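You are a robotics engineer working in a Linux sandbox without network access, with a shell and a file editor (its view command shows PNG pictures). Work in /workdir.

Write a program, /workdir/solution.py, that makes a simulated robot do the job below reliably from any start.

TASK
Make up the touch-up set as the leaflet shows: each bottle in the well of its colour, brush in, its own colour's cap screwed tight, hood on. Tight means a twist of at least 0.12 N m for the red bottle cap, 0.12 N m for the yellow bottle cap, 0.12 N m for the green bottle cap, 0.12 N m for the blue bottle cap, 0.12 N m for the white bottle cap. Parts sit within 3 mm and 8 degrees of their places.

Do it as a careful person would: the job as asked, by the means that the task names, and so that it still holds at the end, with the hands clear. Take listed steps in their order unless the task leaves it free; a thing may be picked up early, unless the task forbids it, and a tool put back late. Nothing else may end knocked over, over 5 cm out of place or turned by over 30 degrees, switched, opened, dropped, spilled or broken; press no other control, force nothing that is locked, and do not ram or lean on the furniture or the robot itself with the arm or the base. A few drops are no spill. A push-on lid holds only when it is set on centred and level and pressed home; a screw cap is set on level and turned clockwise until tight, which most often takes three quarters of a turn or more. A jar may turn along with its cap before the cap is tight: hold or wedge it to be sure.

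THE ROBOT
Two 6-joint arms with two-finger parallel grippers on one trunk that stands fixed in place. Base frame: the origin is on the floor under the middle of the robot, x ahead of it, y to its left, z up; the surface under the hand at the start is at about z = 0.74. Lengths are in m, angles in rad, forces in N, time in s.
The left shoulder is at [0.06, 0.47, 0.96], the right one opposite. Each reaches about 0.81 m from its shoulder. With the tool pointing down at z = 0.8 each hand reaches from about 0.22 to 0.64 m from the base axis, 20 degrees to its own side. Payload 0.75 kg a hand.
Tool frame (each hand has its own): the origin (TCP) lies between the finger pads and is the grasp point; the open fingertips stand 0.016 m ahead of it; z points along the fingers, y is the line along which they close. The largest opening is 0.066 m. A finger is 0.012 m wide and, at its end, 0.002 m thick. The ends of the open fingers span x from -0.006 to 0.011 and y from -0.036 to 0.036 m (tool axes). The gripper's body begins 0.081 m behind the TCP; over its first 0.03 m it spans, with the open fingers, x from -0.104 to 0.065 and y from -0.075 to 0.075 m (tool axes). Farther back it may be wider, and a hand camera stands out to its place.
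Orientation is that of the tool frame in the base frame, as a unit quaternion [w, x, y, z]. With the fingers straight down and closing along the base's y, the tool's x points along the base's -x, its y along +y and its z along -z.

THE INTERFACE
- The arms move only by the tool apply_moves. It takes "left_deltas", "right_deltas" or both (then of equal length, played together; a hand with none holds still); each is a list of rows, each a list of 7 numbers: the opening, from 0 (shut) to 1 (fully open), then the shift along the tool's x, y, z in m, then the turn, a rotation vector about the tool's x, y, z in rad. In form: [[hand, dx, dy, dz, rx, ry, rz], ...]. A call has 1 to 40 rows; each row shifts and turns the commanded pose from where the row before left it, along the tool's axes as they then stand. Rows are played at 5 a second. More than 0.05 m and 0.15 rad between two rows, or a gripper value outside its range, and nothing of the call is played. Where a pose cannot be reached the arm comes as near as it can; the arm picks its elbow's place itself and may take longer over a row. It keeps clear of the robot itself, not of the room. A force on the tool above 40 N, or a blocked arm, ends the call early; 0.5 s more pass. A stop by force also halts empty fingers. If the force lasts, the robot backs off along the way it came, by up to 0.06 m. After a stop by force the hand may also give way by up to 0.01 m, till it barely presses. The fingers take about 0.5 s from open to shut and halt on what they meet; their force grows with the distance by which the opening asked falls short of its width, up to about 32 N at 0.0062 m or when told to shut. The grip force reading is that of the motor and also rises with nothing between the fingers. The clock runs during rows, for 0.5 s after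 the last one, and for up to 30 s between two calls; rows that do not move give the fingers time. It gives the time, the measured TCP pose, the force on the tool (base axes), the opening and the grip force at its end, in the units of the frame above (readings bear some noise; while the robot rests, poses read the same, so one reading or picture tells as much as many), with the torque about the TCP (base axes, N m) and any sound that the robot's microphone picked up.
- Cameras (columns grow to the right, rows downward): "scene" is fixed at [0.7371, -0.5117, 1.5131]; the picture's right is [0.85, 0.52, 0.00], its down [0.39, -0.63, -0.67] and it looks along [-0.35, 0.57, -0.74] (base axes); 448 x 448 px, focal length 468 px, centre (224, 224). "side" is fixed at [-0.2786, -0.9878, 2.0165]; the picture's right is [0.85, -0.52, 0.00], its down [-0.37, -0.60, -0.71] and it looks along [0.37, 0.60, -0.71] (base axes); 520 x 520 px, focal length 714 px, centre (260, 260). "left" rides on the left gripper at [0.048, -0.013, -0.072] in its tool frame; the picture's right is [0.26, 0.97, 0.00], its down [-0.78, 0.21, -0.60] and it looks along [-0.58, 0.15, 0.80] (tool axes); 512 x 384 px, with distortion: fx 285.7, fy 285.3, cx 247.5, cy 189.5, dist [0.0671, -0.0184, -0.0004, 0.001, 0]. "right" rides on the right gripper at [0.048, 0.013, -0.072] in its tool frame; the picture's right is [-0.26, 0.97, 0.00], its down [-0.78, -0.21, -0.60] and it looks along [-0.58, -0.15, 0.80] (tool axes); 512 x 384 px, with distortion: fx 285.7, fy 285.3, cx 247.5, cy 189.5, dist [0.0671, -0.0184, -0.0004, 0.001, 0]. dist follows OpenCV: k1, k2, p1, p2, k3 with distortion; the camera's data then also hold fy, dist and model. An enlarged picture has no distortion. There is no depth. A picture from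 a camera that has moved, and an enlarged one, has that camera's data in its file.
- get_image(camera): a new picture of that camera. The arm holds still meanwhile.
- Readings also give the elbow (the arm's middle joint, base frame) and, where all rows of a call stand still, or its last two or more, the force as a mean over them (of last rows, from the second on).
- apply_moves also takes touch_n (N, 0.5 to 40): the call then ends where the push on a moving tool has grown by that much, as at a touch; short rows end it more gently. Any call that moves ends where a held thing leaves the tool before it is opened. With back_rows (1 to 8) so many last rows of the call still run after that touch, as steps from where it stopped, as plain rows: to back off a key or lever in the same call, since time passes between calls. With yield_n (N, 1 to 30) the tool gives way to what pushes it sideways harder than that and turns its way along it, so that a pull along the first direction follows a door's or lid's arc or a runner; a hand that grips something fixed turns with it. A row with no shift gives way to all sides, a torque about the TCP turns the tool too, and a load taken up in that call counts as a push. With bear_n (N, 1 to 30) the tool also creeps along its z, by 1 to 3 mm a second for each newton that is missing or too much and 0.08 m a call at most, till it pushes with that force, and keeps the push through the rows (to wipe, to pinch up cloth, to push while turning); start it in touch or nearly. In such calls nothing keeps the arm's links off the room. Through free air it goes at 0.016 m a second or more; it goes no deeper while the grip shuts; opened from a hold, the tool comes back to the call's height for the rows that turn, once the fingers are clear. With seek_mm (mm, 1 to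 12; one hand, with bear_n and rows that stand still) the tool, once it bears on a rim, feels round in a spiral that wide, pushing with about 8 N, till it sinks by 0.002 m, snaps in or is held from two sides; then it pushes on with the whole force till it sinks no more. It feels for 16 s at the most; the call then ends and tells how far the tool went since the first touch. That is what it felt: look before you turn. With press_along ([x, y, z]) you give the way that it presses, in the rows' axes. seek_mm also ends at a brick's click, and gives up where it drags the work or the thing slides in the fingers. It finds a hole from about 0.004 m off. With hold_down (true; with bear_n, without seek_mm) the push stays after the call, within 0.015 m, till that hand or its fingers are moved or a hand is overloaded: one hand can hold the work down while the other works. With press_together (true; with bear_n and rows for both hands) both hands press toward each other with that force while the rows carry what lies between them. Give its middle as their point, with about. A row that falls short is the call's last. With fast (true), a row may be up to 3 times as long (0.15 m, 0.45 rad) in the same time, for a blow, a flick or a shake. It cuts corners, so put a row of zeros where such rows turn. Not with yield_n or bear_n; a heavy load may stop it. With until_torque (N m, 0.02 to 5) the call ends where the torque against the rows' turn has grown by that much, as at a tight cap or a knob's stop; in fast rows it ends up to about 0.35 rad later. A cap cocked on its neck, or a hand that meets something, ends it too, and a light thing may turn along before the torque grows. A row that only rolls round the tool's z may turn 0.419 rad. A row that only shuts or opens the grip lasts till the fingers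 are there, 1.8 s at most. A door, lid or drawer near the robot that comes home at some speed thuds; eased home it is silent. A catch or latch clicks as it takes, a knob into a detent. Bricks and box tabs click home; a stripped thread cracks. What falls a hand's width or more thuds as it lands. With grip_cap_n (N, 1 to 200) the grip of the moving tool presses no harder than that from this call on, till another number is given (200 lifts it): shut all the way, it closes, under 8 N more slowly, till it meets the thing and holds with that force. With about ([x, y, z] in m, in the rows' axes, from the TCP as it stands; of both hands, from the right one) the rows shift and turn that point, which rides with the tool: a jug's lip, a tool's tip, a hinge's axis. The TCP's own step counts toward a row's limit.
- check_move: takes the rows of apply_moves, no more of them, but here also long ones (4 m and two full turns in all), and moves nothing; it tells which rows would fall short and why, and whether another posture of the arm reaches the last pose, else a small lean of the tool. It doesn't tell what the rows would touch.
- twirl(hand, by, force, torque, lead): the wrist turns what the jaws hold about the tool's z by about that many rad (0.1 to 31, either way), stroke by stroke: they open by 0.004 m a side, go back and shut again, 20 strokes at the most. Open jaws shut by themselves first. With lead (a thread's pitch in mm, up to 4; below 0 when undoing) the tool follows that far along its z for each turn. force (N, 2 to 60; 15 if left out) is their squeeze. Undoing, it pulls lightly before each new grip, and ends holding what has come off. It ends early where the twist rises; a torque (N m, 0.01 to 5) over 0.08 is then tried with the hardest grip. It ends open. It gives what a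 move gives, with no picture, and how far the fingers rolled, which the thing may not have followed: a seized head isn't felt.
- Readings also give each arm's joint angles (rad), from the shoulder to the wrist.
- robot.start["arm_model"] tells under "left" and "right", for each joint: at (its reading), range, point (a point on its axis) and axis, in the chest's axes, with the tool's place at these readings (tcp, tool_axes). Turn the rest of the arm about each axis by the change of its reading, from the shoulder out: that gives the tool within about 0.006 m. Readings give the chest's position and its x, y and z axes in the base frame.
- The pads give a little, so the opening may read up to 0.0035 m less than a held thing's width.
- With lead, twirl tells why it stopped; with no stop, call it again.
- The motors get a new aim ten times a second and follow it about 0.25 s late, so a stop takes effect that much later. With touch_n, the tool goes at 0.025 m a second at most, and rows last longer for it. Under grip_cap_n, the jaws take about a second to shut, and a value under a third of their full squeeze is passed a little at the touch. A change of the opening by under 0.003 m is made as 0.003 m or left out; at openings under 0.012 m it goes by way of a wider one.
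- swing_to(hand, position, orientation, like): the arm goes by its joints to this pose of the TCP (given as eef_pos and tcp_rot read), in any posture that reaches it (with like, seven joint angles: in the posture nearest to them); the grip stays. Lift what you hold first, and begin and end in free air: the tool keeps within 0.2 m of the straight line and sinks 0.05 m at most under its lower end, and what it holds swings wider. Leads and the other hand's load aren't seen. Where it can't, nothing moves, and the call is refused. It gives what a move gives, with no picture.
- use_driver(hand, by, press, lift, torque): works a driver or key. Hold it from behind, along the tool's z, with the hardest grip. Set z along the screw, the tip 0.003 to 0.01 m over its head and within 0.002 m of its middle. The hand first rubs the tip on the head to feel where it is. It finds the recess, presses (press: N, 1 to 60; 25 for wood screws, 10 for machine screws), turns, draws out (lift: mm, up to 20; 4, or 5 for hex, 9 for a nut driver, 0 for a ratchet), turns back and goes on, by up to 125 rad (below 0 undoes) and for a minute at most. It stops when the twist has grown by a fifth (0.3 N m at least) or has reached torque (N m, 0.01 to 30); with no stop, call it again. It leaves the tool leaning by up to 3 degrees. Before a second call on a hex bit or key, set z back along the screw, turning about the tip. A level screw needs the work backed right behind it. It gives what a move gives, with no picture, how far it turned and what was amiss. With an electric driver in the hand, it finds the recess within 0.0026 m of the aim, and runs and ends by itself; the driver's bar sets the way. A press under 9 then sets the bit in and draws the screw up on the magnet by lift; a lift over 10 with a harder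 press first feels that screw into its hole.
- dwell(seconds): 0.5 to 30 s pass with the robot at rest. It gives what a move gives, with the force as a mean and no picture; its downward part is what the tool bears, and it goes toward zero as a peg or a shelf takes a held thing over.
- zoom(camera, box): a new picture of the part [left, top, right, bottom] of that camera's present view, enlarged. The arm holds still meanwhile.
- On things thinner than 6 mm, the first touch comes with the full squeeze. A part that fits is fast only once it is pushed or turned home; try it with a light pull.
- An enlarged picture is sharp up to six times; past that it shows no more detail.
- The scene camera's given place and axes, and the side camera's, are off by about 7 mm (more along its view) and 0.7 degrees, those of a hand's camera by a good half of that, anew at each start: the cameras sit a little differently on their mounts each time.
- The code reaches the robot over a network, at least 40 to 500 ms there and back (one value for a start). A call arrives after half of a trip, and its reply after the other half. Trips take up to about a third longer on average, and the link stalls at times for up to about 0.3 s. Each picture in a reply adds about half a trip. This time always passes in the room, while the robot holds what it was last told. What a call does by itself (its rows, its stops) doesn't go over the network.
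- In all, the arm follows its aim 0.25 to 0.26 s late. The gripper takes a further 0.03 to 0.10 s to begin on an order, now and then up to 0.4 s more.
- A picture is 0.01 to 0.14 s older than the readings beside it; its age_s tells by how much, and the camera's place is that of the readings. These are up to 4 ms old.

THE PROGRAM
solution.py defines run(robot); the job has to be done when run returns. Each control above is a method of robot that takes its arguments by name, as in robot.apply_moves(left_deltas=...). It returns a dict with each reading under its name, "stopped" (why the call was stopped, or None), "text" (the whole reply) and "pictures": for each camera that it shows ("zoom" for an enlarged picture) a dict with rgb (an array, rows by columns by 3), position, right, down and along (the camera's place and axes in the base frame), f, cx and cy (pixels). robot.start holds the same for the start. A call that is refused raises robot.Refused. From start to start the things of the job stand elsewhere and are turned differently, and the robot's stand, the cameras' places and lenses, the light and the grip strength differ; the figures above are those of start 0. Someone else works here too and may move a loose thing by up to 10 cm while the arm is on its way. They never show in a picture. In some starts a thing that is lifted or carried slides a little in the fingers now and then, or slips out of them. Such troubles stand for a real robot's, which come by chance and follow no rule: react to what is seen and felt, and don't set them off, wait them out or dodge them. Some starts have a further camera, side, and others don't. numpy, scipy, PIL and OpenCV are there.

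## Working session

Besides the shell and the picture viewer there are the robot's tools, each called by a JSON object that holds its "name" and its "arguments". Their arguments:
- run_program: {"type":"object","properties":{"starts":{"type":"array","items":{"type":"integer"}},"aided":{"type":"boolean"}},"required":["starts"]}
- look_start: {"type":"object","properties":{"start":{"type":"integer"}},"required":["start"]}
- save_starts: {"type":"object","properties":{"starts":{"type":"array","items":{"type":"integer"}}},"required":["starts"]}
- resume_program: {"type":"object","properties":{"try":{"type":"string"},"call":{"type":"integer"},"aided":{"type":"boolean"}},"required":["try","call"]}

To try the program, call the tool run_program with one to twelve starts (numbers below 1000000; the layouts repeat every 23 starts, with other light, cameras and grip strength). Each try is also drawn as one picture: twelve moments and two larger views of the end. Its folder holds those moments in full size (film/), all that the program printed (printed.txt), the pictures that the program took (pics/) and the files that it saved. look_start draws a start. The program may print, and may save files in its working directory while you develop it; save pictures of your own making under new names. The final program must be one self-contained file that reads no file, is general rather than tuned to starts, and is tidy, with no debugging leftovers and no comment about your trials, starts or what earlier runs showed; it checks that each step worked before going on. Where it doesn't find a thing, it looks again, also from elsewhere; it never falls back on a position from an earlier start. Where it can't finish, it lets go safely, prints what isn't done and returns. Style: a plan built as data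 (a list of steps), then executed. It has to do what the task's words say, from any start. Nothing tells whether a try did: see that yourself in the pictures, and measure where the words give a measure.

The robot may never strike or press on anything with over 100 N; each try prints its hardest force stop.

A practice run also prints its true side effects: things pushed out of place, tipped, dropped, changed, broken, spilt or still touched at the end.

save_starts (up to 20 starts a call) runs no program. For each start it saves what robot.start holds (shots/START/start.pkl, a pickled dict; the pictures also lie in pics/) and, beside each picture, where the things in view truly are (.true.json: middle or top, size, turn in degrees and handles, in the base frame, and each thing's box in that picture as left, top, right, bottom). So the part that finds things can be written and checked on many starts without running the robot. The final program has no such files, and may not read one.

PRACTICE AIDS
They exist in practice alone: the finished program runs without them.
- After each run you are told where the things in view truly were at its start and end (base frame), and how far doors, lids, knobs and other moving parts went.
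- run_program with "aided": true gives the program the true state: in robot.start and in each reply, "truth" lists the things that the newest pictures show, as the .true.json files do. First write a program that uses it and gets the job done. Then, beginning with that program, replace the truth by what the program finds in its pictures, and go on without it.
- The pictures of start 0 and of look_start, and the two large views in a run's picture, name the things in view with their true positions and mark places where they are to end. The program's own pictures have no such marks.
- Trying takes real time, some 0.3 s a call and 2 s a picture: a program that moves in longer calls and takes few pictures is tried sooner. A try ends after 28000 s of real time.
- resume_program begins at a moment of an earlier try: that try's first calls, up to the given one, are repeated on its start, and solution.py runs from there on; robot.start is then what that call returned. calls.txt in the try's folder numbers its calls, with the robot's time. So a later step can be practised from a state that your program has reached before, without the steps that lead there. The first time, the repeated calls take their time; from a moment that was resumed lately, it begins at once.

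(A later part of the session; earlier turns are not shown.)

```bash
cd /workdir; cat src/00_head.py src/10_geometry.py src/20_shapes.py
```

```text
"""Make up the touch-up set: bottles into their wells, brushes in, caps screwed on, hood on."""
import collections
import contextlib
import copy
import itertools
from dataclasses import dataclass, replace

import cv2
import numpy as np
from scipy import linalg, ndimage
from scipy.spatial import ConvexHull
from scipy.spatial.transform import Rotation

MM = 0.001
DEG = np.pi / 180
X, Y, Z = np.eye(3)
DOWN = np.diag([-1.0, 1, -1])


def TRACE(*args):
    pass
# ---------------------------------------------------------------- poses

def frame(rot=np.eye(3), at=(0, 0, 0)):
    pose = np.eye(4)
    pose[:3, :3], pose[:3, 3] = rot, at
    return pose


def inv(pose):
    rot = pose[:3, :3].T
    return frame(rot, -rot @ pose[:3, 3])


def carry(pose, points):
    return np.asarray(points) @ pose[:3, :3].T + pose[:3, 3]


def turn(vector):
    return cv2.Rodrigues(np.array(vector, float))[0]


def turn_of(rot):
    return Rotation.from_matrix(rot).as_rotvec()


def shift(by):
    return frame(at=by)


def raised(pose, by):
    return shift(Z * by) @ pose


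def spin(vector, about=(0, 0, 0)):
    rot = turn(vector)
    return frame(rot, about - rot @ about)


def nudged(pose, delta):
    """The pose shifted by delta[:3] and turned about its own origin by delta[3:], in the outer axes."""
    return frame(turn(delta[3:]) @ pose[:3, :3], pose[:3, 3] + delta[:3])


def gap(a, b):
    """The delta that nudges pose a to pose b."""
    return np.r_[b[:3, 3] - a[:3, 3], turn_of(b[:3, :3] @ a[:3, :3].T)]


def unit(v):
    return np.asarray(v, float) / (np.linalg.norm(v) + 1e-12)


def length(v):
    return float(np.linalg.norm(v))


def swing(a, b):
    """The shortest turn that takes direction a to direction b."""
    axis = np.cross(a, b)
    return unit(axis) * np.arctan2(length(axis), np.dot(a, b))


def wrap(angle):
    return (angle + np.pi) % (2 * np.pi) - np.pi


def heading(v):
    return float(np.arctan2(v[1], v[0]))


def level(angle):
    return np.array([np.cos(angle), np.sin(angle), 0.0])


YAWS = np.array([spin(Z * k * 15 * DEG) for k in range(24)])


# ---------------------------------------------------------------- convex pieces

class Piece:
    """A convex solid, or a flat mark that faces one way. `look` names how it stands out in a picture."""

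    def __init__(self, points, look=None, facing=None, coarse=None):
        self.points, self.look, self.facing = np.array(points, float), look, facing
        self.middle = self.points.mean(0)
        self.radius = np.linalg.norm(self.points - self.middle, axis=1).max()
        self.box = np.array(list(itertools.product(*zip(self.points.min(0), self.points.max(0)))))
        self.planes = None
        if facing is None:
            hull = ConvexHull(self.points if coarse is None else coarse)
            self.planes = np.unique(hull.equations.round(6), axis=0)

    def distance(self, points):
        """Distance of points from the solid, negative inside; a little short beside its edges."""
        return (points @ self.planes[:, :3].T + self.planes[:, 3]).max(-1)

    def hides(self, points, eye, grow):
        """Whether the solid, grown by `grow`, lies between each point and the eye."""
        start = points @ self.planes[:, :3].T + self.planes[:, 3] - grow
        slope = (eye - points) @ self.planes[:, :3].T
        cross = -start / np.where(abs(slope) < 1e-12, 1e-12, slope)
        enter = np.where(slope < 0, cross, 0).max(1)
        leave = np.where(slope >= 0, cross, 1).min(1)
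        return enter < leave


def ring(radius, z, sides=40):
    a = np.arange(sides) * 2 * np.pi / sides
    return np.c_[radius * np.cos(a), radius * np.sin(a), np.full(sides, z)] * MM


def lathe(profile, look):
    """A round solid about z from (radius, z) pairs in mm."""
    return Piece(np.vstack([ring(r, z) for r, z in profile]), look,
                 coarse=np.vstack([ring(r, z, 12) for r, z in profile]))


def disc(radius, z, look, facing=Z):
    return Piece(ring(radius, z), look, facing)


def corners(xs, ys, zs):
    return np.array(list(itertools.product(xs, ys, zs)), float) * MM


def block(xs, ys, zs, look=None):
    return Piece(corners(xs, ys, zs), look)


def rounded(xs, ys, zs, radius):
    """Points on a box (mm) with rounded edges."""
    ways = np.array([unit(w) for w in itertools.product((0, 0.45, 1), repeat=3) if max(w) == 1])
    signs = corners((-1, 1), (-1, 1), (-1, 1)) / MM
    inner = corners(xs, ys, zs) - signs * radius * MM
    return (inner[:, None] + signs[:, None] * ways * radius * MM).reshape(-1, 3)
# ---------------------------------------------------------------- the things, in mm, each about its own middle

COLOURS = ('white', 'blue', 'green', 'yellow', 'red')
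TABLE_Z, BOARD_Z, TRAY_Z = 0.740, 0.752, 0.782
WELL_PITCH = 50


def bottle_shape(colour):
    return [Piece(rounded((-15, 15), (-15, 15), (-28.5, 17.7), 3.1), colour, coarse=corners((-15, 15), (-15, 15), (-28.5, 17.3))),
            lathe([(8.73, 17.7), (8.73, 27.8)], 'pale'),
            disc(5.55, 27.8, 'dark')]


def cap_shape(colour):
    return [lathe([(12.8, -13.3), (12.8, 11.7), (11.3, 13.3)], colour),
            disc(11.3, 13.3, 'crease'),
            disc(10.5, -13.3, 'dark', -Z)]


def brush_shape(look):
    """Its head is white, or shaded between the fingers."""
    return [lathe([(8, 15), (8, 26), (7, 27)], look),
            disc(7, 27, 'crease' if look == 'white' else look),
            lathe([(2, 8), (4, 12), (4, 15)], look),
            lathe([(2, -15.6), (2, 8)], 'white'),
            lathe([(1, -26.7), (2.4, -22.5), (2.4, -15.6)], 'dark')]


def tray_shape():
    """The origin lies in the middle of the top, the wells along y."""
    pieces = [block((-23.8, 23.8), (-125.7, 125.7), (-20, -0.4), 'dark'), block((-27.7, 27.7), (-129.5, 129.5), (-29.2, -20), 'dark')]
    for k, colour in enumerate(COLOURS):
        y, look = (k - 2) * WELL_PITCH, 'bright' if colour == 'white' else colour
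        pieces += [Piece(corners((side * 16.2, side * 23.3), (y - 15.1, y + 15.1), (0,)), look, Z) for side in (1, -1)]
        pieces.append(Piece(corners((-24.2,), (y - 21, y + 21), (-13.1, -3)), look, -X))
    return pieces


def rack_shape():
    """The rack and the cleats, which are fixed to the board round the tray."""
    pieces = [RACK_BAR]
    for side in (1, -1):
        pieces += [block((-115, -85), (side * 100, side * 110), (-30, 13.7)), block((-20, 20), (side * 131, side * 143), (-30, -21))]
        pieces += [block((end * 29, end * 41), (side * 95, side * 125), (-30, -21)) for end in (1, -1)]
    return pieces + [Piece(ring(4.3, 13.75, 16) + np.array([-100, k * 40, 0]) * MM, 'dark', Z) for k in range(-2, 3)]


# The bench, in the tray's frame.
TRAY = tray_shape()
RACK_BAR = block((-115, -85), (-100, 100), (5.7, 13.7))
BOARD = block((-199, 120), (-360, 360), (-42, -30))
TABLE = block((-235, 600), (-900, 620), (-80, -42))
LEAFLET = Piece(np.vstack([corners((150, 400), (-250, 230), (-42,)), corners((290, 400), (-250, 230), (240,))]))
WALL = block((-900, 900), (620, 800), (-42, 900))
BENCH = TRAY + rack_shape() + [BOARD, LEAFLET, TABLE]


def finger_shape(opening):
    """Both fingers in the tool frame, `opening` m apart."""
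    wedge = np.vstack([corners((-1.9, 8.1), (0, 1.7), (16,)), corners((-21.2, 18.8), (25.7,), (-38,)),
                       corners((-25.5, 21.2), (6.5, 26.1), (-50,))])
    bulge = np.vstack([ring(9.55, y, 16)[:, [0, 2, 1]] + np.array([x, 0, z]) * MM
                       for x, z in ((-16.4, -51.3), (17.65, -49.5)) for y in (6.6, 26.1)])
    foot = corners((-19, 21), (6, 26), (-81, -58))
    return [Piece((points + Y * opening / 2) * (1, side, 1), look)
            for side in (1, -1) for points, look in ((wedge, 'dark'), (bulge, 'dark'), (foot, None))]


def hood_shape(_):
    """The long side lies along y."""
    return [Piece(rounded((-7, 7), (-24.9, 24.9), (31.5, 49.5), 3), 'dark', coarse=corners((-7, 7), (-25, 25), (31.5, 49.5))),
            block((-28, 28), (-130, 130), (-49.5, 31.5))]


def gripper_balls(opening, mount):
    """Points and balls that outline the gripper in the tool frame: rows of x, y, z and radius."""
    balls = []
    for z in (16, 11, 6, 0, -7, -15, -24, -34, -44, -54, -61):
        low, high = np.interp(z, (-61, -52, 16), (-21, -26, -1.9)), np.interp(z, (-61, -50, -38, 16), (22, 27, 20, 8.1))
        inner, outer = np.interp(z, (-50, 16), (6.5, 0)), np.interp(z, (-38, 16), (26, 1.7))
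        xs, ys = np.linspace(low, high, 3 if z > -10 else 4), np.linspace(inner, outer, 2 if z > -10 else 3)
        rim = [(x, y) for x in xs for y in ys if x in xs[[0, -1]] or y in ys[[0, -1]]]
        balls += [(x, way * (y + opening / MM / 2), z, 0) for x, y in rim for way in (1, -1)]
    balls += [(x, y, -87, 12) for x in (-10, 10) for y in np.linspace(-67, 67, 7)]
    balls += [(x, y, z, 11) for x, z in ((-95, -107), (-99, -120), (-82, -112), (-68, -119), (-73, -131)) for y in (-12, 12)]
    balls += [(*carry(mount, -0.008 * Z) / MM, 14), (32, mount[1, 3] / MM, -90, 12), (-44, 0, -126, 16)]
    balls += [(0, 0, z, 36) for z in (-125, -160, -200)]
    return np.array(balls) * MM


def skin(shape):
    """Points all over a shape's solids."""
    points = []
    for piece in shape:
        if piece.planes is not None:
            low, high = piece.box[0], piece.box[-1]
            counts = np.clip((high - low) / 0.008, 1, 12).astype(int) + 2
            grid = np.array(list(itertools.product(*map(np.linspace, low, high, counts))))
            ways = grid[((grid == low) | (grid == high)).any(1)] - piece.middle
            slopes = ways @ piece.planes[:, :3].T / -(piece.planes[:, :3] @ piece.middle + piece.planes[:, 3])
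            points.append(piece.middle + ways / slopes.max(1, keepdims=True))
    return np.vstack(points)


SHAPES = {'bottle': bottle_shape, 'brush': brush_shape, 'cap': cap_shape, 'hood': hood_shape}
SKINS = {kind: skin(shape('white')) for kind, shape in SHAPES.items()}
```

```bash
cd /workdir; cat src/30_vision.py src/50_calibration.py
```

```text
# ---------------------------------------------------------------- pictures

class View:
    """A picture without distortion, with its camera's pose in the base frame."""

    def __init__(self, picture):
        self.rgb = cv2.GaussianBlur(picture['rgb'].astype(np.float32), (0, 0), 0.7)
        self.height, self.width = self.rgb.shape[:2]
        self.f, self.centre = picture['f'], np.array([picture['cx'], picture['cy']]) - 0.5
        u, _, vt = np.linalg.svd(np.c_[picture['right'], picture['down'], picture['along']])
        self.told = frame(u @ vt, picture['position'])
        self.pose = self.told
        self.screens = []

    @property
    def eye(self):
        return self.pose[:3, 3]

    def project(self, points):
        local = carry(inv(self.pose), points)
        depth = local[..., 2]
        return self.centre + self.f * local[..., :2] / np.maximum(depth, 1e-3)[..., None], depth

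    def ray(self, pixel):
        flat = (np.asarray(pixel, float) - self.centre) / self.f
        return np.concatenate([flat, np.ones(flat.shape[:-1] + (1,))], -1) @ self.pose[:3, :3].T

    def on_level(self, pixel, z):
        ray = self.ray(pixel)
        return self.eye + ray * ((z - self.eye[2]) / np.minimum(ray[..., 2], -1e-3))[..., None]

    def inside(self, pixels, margin=0):
        return ((pixels >= margin) & (pixels <= np.array([self.width, self.height]) - 1 - margin)).all(-1)

    def sample(self, pixels):
        grid = np.asarray(pixels, np.float32).reshape(-1, np.shape(pixels)[-2], 2)
        values = cv2.remap(self.rgb, grid, None, cv2.INTER_LINEAR, borderMode=cv2.BORDER_REPLICATE)
        return values.reshape(np.shape(pixels)[:-1] + (3,))

    def cover(self, solids, grow=0):
        """The pixels on which the (piece, pose) solids lie, and `grow` more round them."""
        mask = np.zeros((self.height, self.width), np.uint8)
        for piece, pose in solids:
            local = carry(inv(self.pose) @ pose, piece.points) - 0.01 * Z
            front, back = local[local[:, 2] > 0][:, None], local[local[:, 2] <= 0]
            cuts = front + (back - front) * front[..., 2:] / (front - back)[..., 2:]
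            local = np.vstack([front[:, 0], cuts.reshape(-1, 3)]) + 0.01 * Z
            if len(local):
                pixels = (self.centre + self.f * local[:, :2] / local[:, 2:]) * 4
                cv2.fillConvexPoly(mask, cv2.convexHull(pixels.round().astype(np.int32)), 1, shift=2)
        size = 2 * abs(grow) + 1
        return (cv2.dilate if grow > 0 else cv2.erode)(mask, np.ones((size, size), np.uint8)) > 0

    def depths(self, solids):
        """For each pixel, the depth at which it meets the first of the (piece, pose) solids."""
        depth = np.full((self.height, self.width), np.inf, np.float32)
        for piece, pose in solids:
            rows, columns = np.nonzero(self.cover([(piece, pose)]))
            heights = piece.planes[:, :3] @ carry(inv(pose), self.eye) + piece.planes[:, 3]
            slopes = self.ray(np.c_[columns, rows]) @ (pose[:3, :3] @ piece.planes[heights > 0, :3].T)
            meets = (heights[heights > 0] / np.maximum(-slopes, 1e-6)).max(1, initial=0)
            depth[rows, columns] = np.minimum(depth[rows, columns], meets)
        return depth

    def sees(self, points, solids=(), grow=0.001):
        """Whether each point is in the picture, with none of the (piece, pose) solids before it."""
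        pixels, depth = self.project(points)
        seen = self.inside(pixels, 2) & (depth > 0.02)
        for piece, pose in itertools.chain(solids, self.screens):
            if piece.planes is None or not seen.any():
                continue
            back = inv(pose)
            local, eye = carry(back, points[seen]), carry(back, self.eye)
            way = local - eye
            along = np.clip(way @ (piece.middle - eye) / (way * way).sum(1), 0, 1)
            if np.linalg.norm(eye + along[:, None] * way - piece.middle, axis=1).min() < piece.radius + grow:
                seen[seen] = ~piece.hides(local, eye, grow)
        return seen


def tones(rgb):
    """Brightness, red over green and green over blue, as logarithms."""
    log = np.log(rgb + 12)
    return np.stack([np.log(rgb.mean(-1) + 12), log[..., 0] - log[..., 1], log[..., 1] - log[..., 2]], -1)


# The way in `tones` by which a piece differs from what lies round it, and how far a difference in any way counts.
# A crease need not show at all.
LOOKS = {'red': (0, 1, 0, 0), 'green': (0, -1, 0, 0), 'blue': (0, -0.3, -0.8, 0), 'yellow': (0.2, 0, 1, 0), 'white': (1.2, -0.3, -1.2, 0),
         'pale': (1, 0, 0, 0), 'bright': (0.8, 0, 0, 0), 'dark': (-1, 0, 0, 0), 'shaded': (0, 0, 0, 1.1), 'crease': (0, 0, 0, 1)}


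def outline(shape, pose, view, solids=(), count=160):
    """Points on the visible rims of a shape's pieces: base-frame places, outward normals in the picture, looks."""
    eye = carry(inv(pose), view.eye)
    rims = []
    for piece in shape:
        if piece.look is None or piece.facing is not None and piece.facing @ unit(eye - piece.middle) < 0.15:
            continue
        pixels, depth = view.project(carry(pose, piece.points))
        if depth.min() < 0.005:
            continue
        loop = cv2.convexHull(pixels.astype(np.float32), returnPoints=False)[:, 0]
        steps = np.roll(pixels[loop], -1, 0) - pixels[loop]
        rims.append((piece, loop, steps, np.linalg.norm(steps, axis=1) + 1e-9, depth))
    spacing = np.clip(sum(rim[3].sum() for rim in rims) / count, 2.5, 14)
    found = [(np.zeros((0, 3)), np.zeros((0, 2)), np.zeros((0, 4)))]
    for piece, loop, steps, sizes, depth in rims:
        ends = np.cumsum(sizes)
        marks = np.arange(spacing / 2, ends[-1], spacing)
        k = np.searchsorted(ends, marks)
        a, b, left = loop[k], np.roll(loop, -1)[k], (ends[k] - marks) / sizes[k]
        part = (left * depth[b] / (left * depth[b] + (1 - left) * depth[a]))[:, None]
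        points = piece.points[a] * part + piece.points[b] * (1 - part)
        keep = np.ones(len(points), bool)
        for other in shape:
            if other is not piece and other.planes is not None and piece.facing is None:
                keep &= ~other.hides(points, eye, 0.1 * MM)
            elif other.planes is not None and other is not piece:
                keep &= ~other.hides(points, eye, -0.2 * MM)
        normals = np.c_[steps[k, 1], -steps[k, 0]] / sizes[k, None]
        found.append((carry(pose, points[keep]), normals[keep], np.tile(LOOKS[piece.look], (keep.sum(), 1))))
    points, normals, looks = (np.concatenate(column) for column in zip(*found))
    seen = view.sees(points, solids)
    return points[seen], normals[seen], looks[seen]


def edge_profiles(view, pixels, normals, looks, reach):
    """For each rim point, how much like the wanted edge the picture is at each pixel along its normal (0 to 1),
    and where exactly that edge lies."""
    offsets = np.arange(-reach - 3, reach + 4)
    line = pixels[:, None] + offsets[:, None] * normals[:, None]
    across = normals[:, None, ::-1] * (1.2, -1.2)
    rgb = (view.sample(line - across) + view.sample(line) + view.sample(line + across)) / 3
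    slope = np.linalg.norm(rgb[:, 2:] - rgb[:, :-2], axis=-1)
    before, here, after = slope[:, 1:-3], slope[:, 2:-2], slope[:, 3:-1]
    tone = tones(rgb)
    step = (tone[:, :-6] + tone[:, 1:-5] - tone[:, 5:-1] - tone[:, 6:]) / 2
    size = np.linalg.norm(step, axis=-1)
    wanted = np.maximum(np.einsum('nok,nk->no', step, looks[:, :3]), size * looks[:, 3:])
    strength = np.clip(wanted / 0.22, 0, 1) * 0.75 + 0.25 * np.clip(size / 0.3, 0, 1)
    strength *= (here >= before) & (here > after) & view.inside(line[:, 3:-3], 2)
    strength *= here / (here + 8) * np.sqrt(here / (here.max(1, keepdims=True) + 1e-6)) ** 0.5
    exact = offsets[3:-3] + np.clip(0.5 * (before - after) / np.minimum(before - 2 * here + after, -1e-6), -0.5, 0.5)
    return strength, exact


def rim_motion(view, points, normals, about):
    """Pixels by which each rim point moves along its normal for a nudge of the shape about a point."""
    local = carry(inv(view.pose), points)
    depth = local[:, 2:]
    pull = view.f / depth * np.c_[normals, -(normals * local[:, :2]).sum(1, keepdims=True) / depth]
    pull = pull @ view.pose[:3, :3].T
    return np.c_[pull, np.cross(points - about, pull)]


@dataclass
class Fit:
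    pose: np.ndarray
    support: float = 0.0                    # share of the visible rim that lies on edges
    count: int = 0                          # visible rim points
    spread: np.ndarray = None               # covariance of a nudge of the pose
    hold: float = 0.0                       # that share for the rim that fixes the pose in its least certain direction


def spread_of(shifts, turns, axes=np.eye(3)):
    """Covariance of a nudge from its standard deviations in mm and degrees along the given axes."""
    sizes = np.r_[np.broadcast_to(shifts, 3) * MM, np.broadcast_to(turns, 3) * DEG]
    root = np.kron(np.eye(2), axes) * np.maximum(sizes, 1e-6)
    return root @ root.T


def search(shape, pose, views, spread, solids, dice):
    """The pose within the spread whose rim lies best on edges, by ever narrower random trials, and how many pixels it moved."""
    root = np.linalg.cholesky(spread)
    motions, profiles = [], []
    rims = [(view, *outline(shape, pose, view, solids, 110)) for view in views]
    rims = [(view, points, normals, looks, rim_motion(view, points, normals, pose[:3, 3]) @ root)
            for view, points, normals, looks in rims if len(points)]
    if not rims:
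        return pose, 0
    reach = int(np.clip(2.6 * max(np.linalg.norm(rim[4], axis=1).max() for rim in rims), 4, 90))
    for view, points, normals, looks, motion in rims:
        profiles.append(edge_profiles(view, view.project(points)[0], normals, looks, reach)[0])
        motions.append(motion)
    motion, profile = np.concatenate(motions).astype(np.float32), np.concatenate(profiles).astype(np.float32)
    profile = np.pad(profile, ((0, 0), (1, 1)))
    rows = np.arange(len(profile)) * profile.shape[1]
    stiffness = motion.T @ motion / len(motion)
    trials = dice.normal(size=(1500, 6)) * 1.2
    trials[0] = 0
    blur = max(reach / 9, 1.5)
    while True:
        soft = profile.copy()
        for k in range(1, int(2 * blur) + 1):
            fade = np.float32(np.exp(-0.5 * (k / blur) ** 2))
            soft[:, k:] = np.maximum(soft[:, k:], profile[:, :-k] * fade)
            soft[:, :-k] = np.maximum(soft[:, :-k], profile[:, k:] * fade)
        soft[:, [0, -1]] = 0
        where = np.clip(trials.astype(np.float32) @ motion.T + (reach + 1.5), 0, 2 * reach + 2).astype(np.int32)
        score = soft.ravel()[where + rows].mean(1) - 0.004 * (trials ** 2).sum(1)
        best = trials[np.argsort(-score)[:25]]
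        if blur < 1.2:
            return nudged(pose, root @ best[0]), abs(motion @ best[0]).max()
        jitter = np.linalg.cholesky(np.linalg.inv(np.eye(6) * 4 + stiffness * 3 / blur ** 2))
        trials = np.vstack([best, np.repeat(best, 24, 0) + dice.normal(size=(600, 6)) @ jitter.T])
        blur /= 1.6


def fit_shape(shape, guess, views, spread, solids=(), start=None, seek=True):
    """Lay a shape's rim on the edges in the views, near a guess with the given spread."""
    pose = guess if start is None else start
    dice = np.random.default_rng(0)
    for _ in range(3 * seek):
        pose, moved = search(shape, pose, views, spread, solids, dice)
        if moved < 5:
            break
    prior = np.linalg.inv(spread)
    for width in (2.5, 1.6, 1.0, 0.8):
        motions, strengths, places, plain = [], [], [], []
        for view in views:
            points, normals, looks = outline(shape, pose, view, solids)
            if len(points):
                strength, exact = edge_profiles(view, view.project(points)[0], normals, looks, 6)
                grain = np.clip(view.f * 0.3 * MM / length(view.eye - pose[:3, 3]), 1, 2)     # pixels to which the shapes are true
                motions.append(rim_motion(view, points, normals, pose[:3, 3]) / grain)
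                strengths.append(strength)
                places.append(exact / grain)
                plain.append((looks != LOOKS['crease']).any(1))
        if sum(map(len, motions)) < 8:
            return Fit(pose, spread=spread)
        motion, strength, exact, plain = map(np.concatenate, (motions, strengths, places, plain))
        delta, owed, rows = np.zeros(6), gap(pose, guess), np.arange(len(motion))
        for _ in range(4):
            miss = exact - (motion @ delta)[:, None]
            weights = strength / (1 + (miss / width) ** 2) ** 2
            pick = weights.argmax(1)
            weight, place = weights[rows, pick], exact[rows, pick]
            trust = weight / max(width, 1.0) ** 2 * min(1, 25 / len(motion))
            firmness = (motion.T * trust) @ motion + prior
            delta = np.linalg.solve(firmness, (motion.T * trust) @ place + prior @ owed)
        pose = nudged(pose, delta)
        on_edge = strength * (abs(exact - (motion @ delta)[:, None]) < 1.5)
    support, pushes = np.clip(on_edge.max(1) / 0.5, 0, 1)[plain], motion[plain, :3]
    whole = pushes.T @ pushes
    slack = np.eye(3) * (0.02 * np.trace(whole) + 1)
    hold = linalg.eigvalsh((pushes.T * support) @ pushes + slack, whole + slack)[0]
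    return Fit(pose, support.sum() / max(len(support), 1), len(support), np.linalg.inv(firmness), hold)


def fit_well(shape, guess, views, spread, solids=(), tries=8):
    """The best of several fits that set out from here and there within the spread."""
    dice, fits = np.random.default_rng(1), []
    for k in range(tries):
        start = nudged(guess, dice.multivariate_normal(np.zeros(6), spread) * (k > 0))
        fits.append(fit_shape(shape, guess, views, spread, solids, start))
        if fits[-1].support > 0.78 and fits[-1].hold > 0.72 or not fits[0].count:
            break
    return max(fits, key=lambda fit: (fit.support + fit.hold) * min(fit.count / max(fits[0].count, 1) * 1.5, 1))
# ---------------------------------------------------------------- calibration

class Calibration:
    """Finds the arms' errors and the tray's place together, from all pictures of the tray and the fingers so far."""

    ARM_SPREAD = np.r_[np.array([0.7, 0.4, 0.4, 2, 2, 2]) * DEG, [4 * MM] * 3, [0.25 * DEG] * 3, [1.2 * MM] * 3]
    TRAY_SPREAD = np.array([15 * MM, 15 * MM, 0.2 * MM, 0.03 * DEG, 0.03 * DEG, 2 * DEG])

    def __init__(self, arms, tray_guess):
        self.arms, self.guess, self.tray = list(arms), tray_guess, tray_guess
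        self.sightings, self.mounts = [], {}
        self.covariance = np.diag(np.r_[self.ARM_SPREAD, self.ARM_SPREAD, self.TRAY_SPREAD] ** 2)
        self.known, self.known_firmness = np.zeros(36), np.linalg.inv(self.covariance)

    @property
    def state(self):
        return np.r_[self.arms[0].errors, self.arms[1].errors, gap(self.guess, self.tray)]

    def settle(self):
        """Sum up the pictures so far, and allow that the tray may slide a little from here on."""
        self.covariance[30:, 30:] += spread_of((0.5, 0.5, 0), (0, 0, 0.15))
        self.known, self.known_firmness = self.state, np.linalg.inv(self.covariance)
        self.sightings, self.mounts = [], {}

    def saw_fingers(self, arm, mount, spread):
        self.mounts[arm.side] = gap(arm.told_mount, mount), np.linalg.inv(spread + spread_of(0.3, 0.1))
        self.solve()

    def saw_tray(self, arm, view, fit):
        firmness = np.linalg.inv(fit.spread + spread_of(0.35, 0.08))
        self.sightings.append((arm, view.reading, inv(view.pose) @ fit.pose, firmness))
        self.solve()

    def camera_slope(self, arm, reading, point):
        """The camera's pose, and how errors nudge what it sees at a point, relative to the tray's own nudge."""
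        joints = reading + arm.errors[:6]
        tool = arm.pose_at(joints)
        camera, axes = tool @ arm.mount, tool[:3, :3]
        point = carry(camera, point)
        first = 15 * self.arms.index(arm)
        slope = np.zeros((6, 36))
        slope[:, first:first + 6] = jacobian(arm.shoulder, joints, point)
        slope[:3, first + 6:first + 9] = axes
        slope[:, first + 9:first + 12] = np.c_[np.cross(axes.T, point - camera[:3, 3]), axes.T].T
        slope[:3, first + 12:first + 15] = np.eye(3)
        return camera, slope

    def doubt(self, arm, point):
        """Covariance of the pose in which this arm's camera now shows something at a point, as against the tray."""
        slope = self.camera_slope(arm, arm.reading, carry(inv(arm.pose @ arm.mount), point))[1]
        slope[:, 30:] = -np.eye(6)
        slope[:3, 33:] = np.cross(point - self.tray[:3, 3], np.eye(3)).T
        return slope @ self.covariance @ slope.T + spread_of(0.5, 0.15)

    def solve(self):
        for _ in range(3):
            state = self.state
            firmness, pull = self.known_firmness.copy(), self.known_firmness @ (self.known - state)
            for k, arm in enumerate(self.arms):
                if arm.side in self.mounts:
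                    seen, weight = self.mounts[arm.side]
                    part = slice(15 * k + 6, 15 * k + 12)
                    firmness[part, part] += weight
                    pull[part] += weight @ (seen - state[part])
            for arm, reading, seen, weight in self.sightings:
                camera, slope = self.camera_slope(arm, reading, seen[:3, 3])
                slope[:, 30:] = -np.eye(6)
                miss = gap(camera @ seen, self.tray)
                oddity = miss @ np.linalg.solve(np.linalg.inv(weight) + slope @ self.covariance @ slope.T, miss)
                weight = weight / (1 + oddity / 15)
                firmness += slope.T @ weight @ slope
                pull += slope.T @ weight @ miss
            self.covariance = np.linalg.inv(firmness)
            state += self.covariance @ pull
            self.arms[0].errors, self.arms[1].errors = state[:15], state[15:30]
            self.tray = nudged(self.guess, state[30:])
```

```bash
cd /workdir; cat src/40_arm.py src/60_world.py
```

```text
# ---------------------------------------------------------------- the arm's joints

SIDES = {'left': 1, 'right': -1}
UPPER_ARM, FOREARM, HAND = np.array([0.0596, 0, 0.2999]), 0.3, 0.1998
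LOWEST = np.array([-1.9, -1.4, 0.60, -2.6, 0.33, -2.95])
HIGHEST = np.array([1.9, 1.19, 2.90, 2.6, 2.10, 2.95])
FULL_OPENING = 0.066
STIFFNESS = np.array([200, 285, 245, 40, 40, 10])       # N m per rad


def links(shoulder, q):
    """Each joint's axis and a point on it, and the tool's pose. Both arms count their angles as the right one does."""
    rot, at, axes, points = np.eye(3), shoulder, [], []
    for angle, axis, reach in zip(q, (Z, Y, Y, Z, Y, Z), (0 * Z, UPPER_ARM, FOREARM * Z, 0 * Z, HAND * Z, 0 * Z)):
        axes.append(rot @ axis)
        points.append(at)
        rot = rot @ turn(axis * angle)
        at = at + rot @ reach
    return np.array(axes), np.array(points), frame(rot, at)


def jacobian(shoulder, q, point=None):
    """The nudge of the tool, about the point or else its own origin, for a turn of each joint."""
    axes, points, tool = links(shoulder, q)
    return np.c_[np.cross(axes, (tool[:3, 3] if point is None else point) - points), axes].T


def joints_for(shoulder, poses):
    """Joint angles for one tool pose or many, with the elbow up and the wrist unflipped; not a number where out of reach."""
    poses = np.asarray(poses)
    wrist = poses[..., :3, 3] - HAND * poses[..., :3, 2] - shoulder
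    out, far, upper = np.hypot(wrist[..., 0], wrist[..., 1]), np.linalg.norm(wrist, axis=-1), length(UPPER_ARM)
    crook = np.arctan2(UPPER_ARM[0], UPPER_ARM[2])
    with np.errstate(invalid='ignore'):
        bend = np.arccos((far ** 2 - upper ** 2 - FOREARM ** 2) / (2 * upper * FOREARM))
    waist = np.arctan2(wrist[..., 1], wrist[..., 0])
    lift = np.arctan2(out, wrist[..., 2]) - np.arctan2(FOREARM * np.sin(bend), upper + FOREARM * np.cos(bend)) - crook
    pitch, zero = lift + bend + crook, np.zeros_like(waist)
    cw, sw, cp, sp = np.cos(waist), np.sin(waist), np.cos(pitch), np.sin(pitch)
    back = np.stack([np.stack([cw * cp, sw * cp, -sp], -1), np.stack([-sw, cw, zero], -1),
                     np.stack([cw * sp, sw * sp, cp], -1)], -2)
    m = back @ poses[..., :3, :3]
    return np.stack([waist, lift, bend + crook, np.arctan2(m[..., 1, 2], m[..., 0, 2]),
                     np.arccos(np.clip(m[..., 2, 2], -1, 1)), np.arctan2(m[..., 2, 1], -m[..., 2, 0])], -1)


def room_to_limits(q):
    """The least angle between any joint and the end of the range in which it works well."""
    return np.nan_to_num(np.minimum(q - LOWEST, HIGHEST - q).min(-1), nan=-1.0)


def give(shoulder, q):
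    """How far each joint sags under the arm's weight, and how far friction lets it trail its aim."""
    axes, points, tool = links(shoulder, q)
    hand = 8.3 * np.cross(carry(tool, (-0.012, 0, -0.12)) - points, -Z)
    arm = np.cross(8.8 * (points[2] - points[1]) + 4.0 * (points[3] - points[1]), -Z) @ axes[1]
    load = (hand * axes).sum(1) + arm * np.eye(6)[1]
    sag = load * (0, 3.3, 0.8, 6, 6, 0) + (0, 0, 3.5, 0, 0, 0)
    return sag * 0.001, (np.array([2.5, 10, 8, 3.5, 4.5, 4.5]) + abs(load) * (0, 1.1, 0, 0, 0, 0)) * 0.001


def eased(count):
    """Shares of a way for so many rows, setting out and arriving gently."""
    speed = np.minimum(np.minimum(np.arange(count) + 1.0, 0.75 * (count - np.arange(count)) - 0.35), 2)
    return np.cumsum(speed) / speed.sum()


class Trouble(Exception):
    """A step did not go as it should."""


class Cornered(Trouble):
    """The fingers can't get at a thing."""


class Arm:
    """One arm. Its poses and joint angles are the true ones: the readings plus the errors that calibration finds."""

    def __init__(self, robot, side):
        self.robot, self.side = robot, side
        self.mounting = np.array([0.06, 0.47 * SIDES[side], 0.96])
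        self.errors = np.zeros(15)                      # joints' zeros, the camera's mount, the shoulder's place
        self.habit = np.zeros((2, 6))                   # what each joint was seen to trail beyond `give`, falling and rising
        self.lean = np.zeros(6)                         # the side of its friction on which each joint rests
        self.opening = FULL_OPENING
        self.held, self.held_width, self.aim, self.aim_known = None, 0, None, False
        self.note(robot.start)
        self.told_mount = inv(links(self.mounting, self.reading)[2]) @ View(robot.start['pictures'][side]).told

    @property
    def shoulder(self):
        return self.mounting + self.errors[12:]

    @property
    def mount(self):
        return nudged(self.told_mount, self.errors[6:12])

    @property
    def joints(self):
        return self.reading + self.errors[:6]

    @property
    def pose(self):
        return self.pose_at(self.joints)

    def pose_at(self, joints):
        return links(self.shoulder, joints)[2]

    def joints_at(self, poses):
        return joints_for(self.shoulder, poses)

    def solids(self):
        """A generous outline of the arm, for what it hides from a camera."""
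        _, points, tool = links(self.shoulder, self.joints)
        joints, cube = [points[1] - 0.15 * Z, *points[1:4], carry(tool, -0.12 * Z)], corners(*[(-48, 48)] * 3)
        limbs = [(Piece(np.vstack([a + cube, b + cube])), np.eye(4)) for a, b in itertools.pairwise(joints)]
        hand = [block((-25, 25), (-80, 80), (-135, -70)), block((-112, 70), (-30, 30), (-145, -62))]
        return limbs + [(piece, tool) for piece in hand + finger_shape(self.width)]

    def note(self, reply):
        mirror = -SIDES[self.side]
        self.reading = np.array(reply[self.side + '_joint angles'])[[0, 1, 3, 4, 5, 6]] * (mirror, 1, 1, mirror, 1, mirror)
        self.width = reply[self.side + '_finger_gap']
        self.torque = np.array(reply[self.side + '_wrist_torque'])
        self.force = np.array(reply[self.side + '_contact_force'])
        self.reply = reply

    def note_camera(self, told):
        """A picture tells the arm's pose afresh."""
        slope = jacobian(self.mounting, self.reading)
        miss = gap(links(self.mounting, self.reading)[2], told @ inv(self.told_mount))
        self.reading = self.reading + np.linalg.solve(slope.T @ slope + 1e-4 * np.eye(6), slope.T @ miss)

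    def take_aim(self):
        """Give the motors a known aim that keeps the arm where it is."""
        self.aim, self.lean = self.reading - give(self.mounting, self.reading)[0], np.zeros(6)
        pose = links(self.mounting, self.aim)[2]
        x, y, z, w = Rotation.from_matrix(pose[:3, :3]).as_quat()
        try:
            self.note(self.robot.swing_to(hand=self.side, position=pose[:3, 3].tolist(), orientation=[w, x, y, z]))
        except self.robot.Refused:
            self.aim = self.reading
        self.aim_known = True

    def play(self, aims, **options):
        """Send the motors through these aims, a row or more for each. Returns why the robot stopped short, if it did."""
        rows, at = [], links(self.mounting, self.aim)[2]
        for aim in aims:
            whole = gap(at, links(self.mounting, aim)[2])
            parts = int(max(length(whole[:3]) / 0.047, length(whole[3:]) / 0.142)) + 1
            for k in range(1, parts + 1):
                pose = links(self.mounting, self.aim + (aim - self.aim) * k / parts)[2]
                step, at = inv(at) @ pose, pose
                rows.append([self.opening / FULL_OPENING, *step[:3, 3].tolist(), *turn_of(step[:3, :3]).tolist()])
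            self.aim = aim
        for k in range(0, len(rows), 40):
            self.note(self.robot.apply_moves(**{self.side + '_deltas': rows[k:k + 40]}, **options))
            if self.reply['stopped']:
                self.aim, self.lean, self.aim_known = self.reading, np.zeros(6), False
                return self.reply['stopped']
            if self.held and self.width < 0.4 * self.held_width:
                return 'the fingers are empty'
        return None

    def follow(self, path, force=None, **options):
        """Move through these joint angles, a row for each, aiming past them by the joints' sag and friction.
        With a force (N, base axes), the tool also bears that hard on what it meets."""
        if not np.isfinite(path).all():
            raise Trouble('out of reach')
        if not self.aim_known:
            self.take_aim()
        aims, start = [], self.reading
        edge = start
        for joints in path:
            wanted = joints - self.errors[:6]
            moving = abs(wanted - edge) > 0.0009
            self.lean = np.where(moving, np.sign(wanted - edge), self.lean)
            edge = np.where(moving, wanted, edge)
            sag, trail = give(self.mounting, wanted)
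            habit = np.where(self.lean > 0, self.habit[1], self.habit[0])
            aim = wanted - sag + trail * self.lean - habit
            if force is None:
                aims.append(np.where(edge != start, aim, self.aim))
            else:
                aims.append(aim + jacobian(self.shoulder, joints)[:3].T @ force / STIFFNESS)
        stopped = self.play(aims, **options)
        if force is None and not stopped:
            sure = abs(edge - start) > 0.004
            self.habit[(self.lean > 0).astype(int), np.arange(6)] += 0.3 * sure * np.clip(self.reading - wanted, -0.01, 0.01)
        return stopped

    def line(self, start, goal, stride=0.02):
        """Joint angles along the straight way between two poses."""
        whole = gap(start, goal)
        count = int(max(length(whole[:3]) / stride, length(whole[3:]) / (5 * stride)) + 2)
        return list(self.joints_at([nudged(start, whole * share) for share in eased(count)]))

    def slide(self, goal, stride=0.02, **options):
        if stopped := self.follow(self.line(self.pose, goal, stride), **options):
            raise Trouble(f'the {self.side} arm stopped: {stopped}')

    def grip(self, opening):
        self.opening = float(np.clip(opening, 0, FULL_OPENING))
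        self.play([self.aim])
# ---------------------------------------------------------------- what stands where

STAND = block((-400, 190), (-620, 620), (700, 835))
ALL_THINGS = block((-235, 150), (-470, 500), (-42, 78))     # the space in which loose things may stand, in the tray's frame


@dataclass(eq=False)
class Thing:
    kind: str
    colour: str
    pose: np.ndarray                        # in the base frame, as last seen
    in_hand: np.ndarray = None              # in the tool frame, while it is held
    home: str = None                        # the well at which it has been put, by its colour, or 'tray'
    oriented: bool = False                  # whether its label or its mouth has been seen

    def __post_init__(self):
        self.shape = SHAPES[self.kind](self.colour)
        self.name = f'{self.colour} {self.kind}' if self.kind in ('bottle', 'cap') else self.kind

    @property
    def at(self):
        return self.pose[:3, 3]

    @property
    def axis(self):
        return self.pose[:3, 2]

    def solids(self, pose=None):
        return [(piece, self.pose if pose is None else pose) for piece in self.shape if piece.planes is not None]


def clearance(balls, poses, solids, most=0.025):
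    """For each pose, the least distance of the balls that ride on it from the solids, up to `most`."""
    poses = np.asarray(poses).reshape(-1, 4, 4)
    points = (balls[:, :3] @ poses[:, :3, :3].transpose(0, 2, 1) + poses[:, None, :3, 3]).reshape(-1, 3)
    radii = np.tile(balls[:, 3], len(poses))
    low, high = np.ascontiguousarray(points.T - radii - most), np.ascontiguousarray(points.T + radii + most)
    least, largest = low.min(1), high.max(1)
    room = np.full(len(points), most)
    for piece, pose in solids:
        box = carry(pose, piece.box)
        bottom, top = box.min(0), box.max(0)
        if (least > top).any() or (largest < bottom).any():
            continue
        near = np.flatnonzero((low[2] < top[2]) & (low[1] < top[1]) & (high[1] > bottom[1]) & (low[0] < top[0]) & (high[0] > bottom[0]))
        if len(near):
            room[near] = np.minimum(room[near], piece.distance(carry(inv(pose), points[near])) - radii[near])
    return room.reshape(len(poses), -1).min(1)


class World:
    """The arms, the fixed bench and the loose things, with safe ways to move among them and to look at them."""

    def __init__(self, robot):
        self.robot = robot
        self.arms = {side: Arm(robot, side) for side in SIDES}
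        self.calibration = Calibration(self.arms.values(), shift((0.55, 0, TRAY_Z)))
        self.fixed_cameras = {name: View(picture).told for name, picture in robot.start['pictures'].items() if name not in SIDES}
        self.things = []
        self.blind_spots = []                   # places where a hand once failed to see a thing from close by
        self.unexplored = [ALL_THINGS]

    @property
    def tray(self):
        return self.calibration.tray

    def at_well(self, kind, colour):
        return next((thing for thing in self.things if thing.kind == kind and thing.home == colour), None)

    def loose(self):
        return [thing for thing in self.things if thing.home is None]

    def solids(self, *without, opaque=False):
        """All that stands in a hand's way, or only what stands in a camera's."""
        fixed = [(piece, self.tray) for piece in BENCH + (self.unexplored + [WALL]) * (not opaque) if piece.planes is not None]
        loose = [solid for thing in self.things if thing.in_hand is None and thing not in without for solid in thing.solids()]
        return fixed + [(STAND, np.eye(4))] + [solid for solid in loose if solid[0].look or not opaque]

    def balls(self, arm, opening=None):
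        """The outline of a hand with what it holds."""
        balls = gripper_balls(arm.width if opening is None else opening, arm.mount)
        if arm.held:
            balls = np.vstack([balls, np.c_[carry(arm.held.in_hand, SKINS[arm.held.kind]), np.zeros(len(SKINS[arm.held.kind]))]])
        return balls

    def route(self, arm, start, goal, margin=0.022):
        """Joint angles from start to goal, with the arm turned from the wall and raised as far as it takes to clear everything."""
        balls = self.balls(arm, max(arm.width, arm.opening))
        sweep = max(length(gap(arm.pose_at(a), arm.pose_at(b)) * (1, 1, 1, 0.12, 0.12, 0.12))
                    for a, b in itertools.pairwise(np.linspace(start, goal, 5))) * 4
        count = int(sweep / 0.012) + 2
        path, gone = np.linspace(start, goal, count), np.linspace(0, sweep, count)
        apart = np.maximum(abs(gone[:, None] - gone) - 0.025, 0)
        for joint, solids in enumerate(([(WALL, self.tray)], [solid for solid in self.solids() if solid[0] is not WALL])):
            ends = clearance(balls, [arm.pose_at(start), arm.pose_at(goal)], solids, margin) - 0.002
            wanted = np.minimum(margin - 0.001, np.minimum(ends[0] + gone, ends[1] + sweep - gone))
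            axes, _, poses = map(np.array, zip(*(links(arm.shoulder, joints) for joints in path)))
            notch = np.array([spin(axis * -0.03, arm.shoulder) for axis in axes[:, joint]])
            dodge, near = np.zeros(count), np.arange(count)
            while len(near := near[clearance(balls, poses[near], solids, margin) < wanted[near]]):
                dodge[near] += 0.03
                poses[near] = notch[near] @ poses[near]
                if dodge.max() > 0.47:
                    raise Trouble('no free way')
            path[:, joint] -= np.maximum(dodge - 1.5 * apart, 0).max(1)
        return np.vstack([start, path, goal])

    def travel(self, arm, goal, pace=1.0):
        """Take a hand through free air to a pose."""
        joints = arm.joints_at(goal)
        if not np.isfinite(joints).all():
            raise Trouble('out of reach')
        route = self.route(arm, arm.joints, joints)
        poses = [arm.pose_at(joints) for joints in route]
        steps = np.array([gap(a, b) for a, b in itertools.pairwise(poses)])
        rows = np.max([np.linalg.norm(steps[:, :3], axis=1) / 0.036, np.linalg.norm(steps[:, 3:], axis=1) / 0.125,
                       abs(np.diff(route, axis=0)).max(1) / 0.16], 0)
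        marks = np.r_[0, np.cumsum(rows / pace + 1e-9)]
        shares = eased(int(marks[-1] + 2.7)) * marks[-1]
        if stopped := arm.follow(np.stack([np.interp(shares, marks, column) for column in route.T], 1)):
            raise Trouble(f'the {arm.side} arm stopped on its way: {stopped}')

    def park(self, arm):
        side = SIDES[arm.side]
        pose = frame(turn(Z * side * -0.2) @ DOWN, (0.27, side * 0.43, 1.0))
        if length(gap(arm.pose, pose)) > 0.08:
            self.travel(arm, pose)

    def use(self, arm):
        """Give this arm the table."""
        for other in self.arms.values():
            if other is not arm:
                self.park(other)

    def zoom(self, camera, pose, points):
        """A picture from a camera that stands at this pose, enlarged as far as still shows the points."""
        lens = self.robot.start['pictures'][camera]
        size = np.array(lens['rgb'].shape[1::-1], float)
        middle, share = size / 2, 1.0
        if points is not None:
            local = carry(inv(pose), points)
            flat = local[:, :2] / np.maximum(local[:, 2:], 0.02)
            pixels = np.clip(flat * lens['f'] + (lens['cx'], lens['cy']), 0, size)
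            share = np.clip(((np.ptp(pixels, axis=0) + 24) / size).max(), 0.17, 1)
            middle = np.clip((pixels.min(0) + pixels.max(0)) / 2, size * share / 2, size * (1 - share / 2))
        box = np.r_[middle - size * share / 2, middle + size * share / 2].round().astype(int).tolist()
        return View(self.robot.zoom(camera=camera, box=box)['pictures']['zoom'])

    def gaze(self, camera, points=None):
        """A view from a fixed camera."""
        view = self.zoom(camera, self.fixed_cameras[camera], points)
        view.pose = self.fixed_cameras[camera]
        view.screens = [solid for arm in self.arms.values() for solid in arm.solids()]
        return view

    def look(self, arm, points=None):
        """A view from a hand's camera."""
        view = self.zoom(arm.side, arm.pose @ arm.mount, points)
        arm.note_camera(view.told)
        view.arm, view.reading, view.width_held = arm, arm.reading, arm.width
        return self.aligned(view)

    def aligned(self, view):
        """Place a hand camera's view by the newest calibration, with the hand's own fingers as screens."""
        arm = view.arm
        view.tool = arm.pose_at(view.reading + arm.errors[:6])
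        view.pose = view.tool @ arm.mount
        view.screens = [(piece, view.tool) for piece in finger_shape(view.width_held)]
        return view

    def loads(self):
        """What the hands hold, as far as it hides things."""
        return [solid for arm in self.arms.values() if arm.held for solid in arm.held.solids(arm.pose @ arm.held.in_hand) if solid[0].look]

    def screens(self):
        """The things that may hide the bench."""
        return self.loads() + [solid for thing in self.things if thing.in_hand is None for solid in thing.solids() if solid[0].look]

    def sight_tray(self, view):
        """Add what a view shows of the tray to the calibration."""
        arm = view.arm
        solids = self.screens()
        spread = self.calibration.doubt(arm, self.tray[:3, 3])
        fit = fit_well(BENCH, self.tray, [view], spread * 2 + spread_of(1, 0.3), solids)
        fit = fit_shape(BENCH, fit.pose, [view], spread_of(8, 3), solids, seek=False)
        good = fit.support > 0.66 and fit.hold > 0.64 and fit.count > 40
        if good:
            self.calibration.saw_tray(arm, view, fit)
            self.aligned(view)
        TRACE('tray', view, [(BENCH, self.tray if good else fit.pose)], f'{fit.support:.2f} {fit.count} {fit.hold:.2f}')
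        return good

    def sight_fingers(self, arm):
        """Find the camera's place on the hand from how it sees the fingers."""
        views, shapes = [], []
        for opening in (0.022, 0.05):
            arm.grip(opening)
            view = self.look(arm)
            eye = arm.told_mount[:3, 3]
            view.pose, view.screens = arm.told_mount, []
            shape = [Piece(piece.points - eye, piece.look) for piece in finger_shape(arm.width)]
            fit = fit_shape(shape, shift(eye), [view], spread_of(4, 0.2), start=views[-1].pose if views else None)
            fit = fit_shape(shape, shift(eye), [view], spread_of(4, 0.2), start=fit.pose)
            fit = fit_shape(shape, shift(eye), [view], spread_of(4, 0.2), start=fit.pose, seek=False)
            TRACE('fingers', view, [(shape, fit.pose)], f'{fit.support:.2f}')
            views.append(fit)
        good = [fit for fit in views if fit.support > 0.6]
        if good:
            middle = np.mean([gap(shift(eye), fit.pose) for fit in good], 0)
            self.calibration.saw_fingers(arm, shift(eye) @ inv(nudged(shift(eye), middle)) @ arm.told_mount, good[-1].spread)
        return bool(good)

    def viewpoint(self, arm, point, distance=0.17, way=None, slant=0.45):
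        """A free pose from which a hand's camera sees a point past the fingers, looking about along `way`
        and that far from straight down."""
        sight = unit(np.array([-0.22, 0.04 * SIDES[arm.side], 1]))
        outward = heading(point - arm.shoulder)
        rots = np.array([turn(Z * (outward + yaw)) @ turn(Y * -lean) @ DOWN
                         for yaw in np.arange(-5, 6) * 0.4 for lean in np.arange(-2, 7) * 0.16])
        poses = np.tile(np.eye(4), (len(rots), 1, 1))
        poses[:, :3, :3], poses[:, :3, 3] = rots, point - rots @ (arm.mount[:3, 3] + sight * distance)
        joints, sights = arm.joints_at(poses), rots @ sight
        wish = np.sin(slant) * (level(outward) if way is None else way) - np.cos(slant) * Z
        cost = np.linalg.norm(sights - wish, axis=1) + 0.05 * abs(np.nan_to_num(joints - arm.joints)).max(1)
        order = [k for k in np.argsort(cost) if room_to_limits(joints[k]) > 0.03]
        for k in order[:25]:
            if clearance(self.balls(arm), poses[k], self.solids())[0] > 0.018:
                return poses[k], cost[k]
        return None, np.inf

    def approach(self, point, distance, way=None, slant=0.45, within=np.inf, arms=None):
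        """Take the camera of the hand that does it best to such a viewpoint. Returns that arm, if any comes near enough."""
        options = [(*self.viewpoint(arm, point, distance, way, slant), arm) for arm in arms or self.arms.values()]
        pose, cost, arm = min(options, key=lambda option: option[1])
        if cost >= within:
            return None
        self.use(arm)
        arm.opening = FULL_OPENING
        self.travel(arm, pose)
        return arm

    def close_views(self, point, size):
        """Views of what lies within `size` mm of a point from two sides, each after the camera has got used to the light."""
        views = []
        for bearing in (-1.0, 1.0):
            if arm := self.approach(point, 0.23 if self.unexplored else 0.19, level(bearing)):
                self.robot.dwell(seconds=1.5)
                views.append(self.look(arm, point + corners(*[(-size, size)] * 3)))
        return views
```

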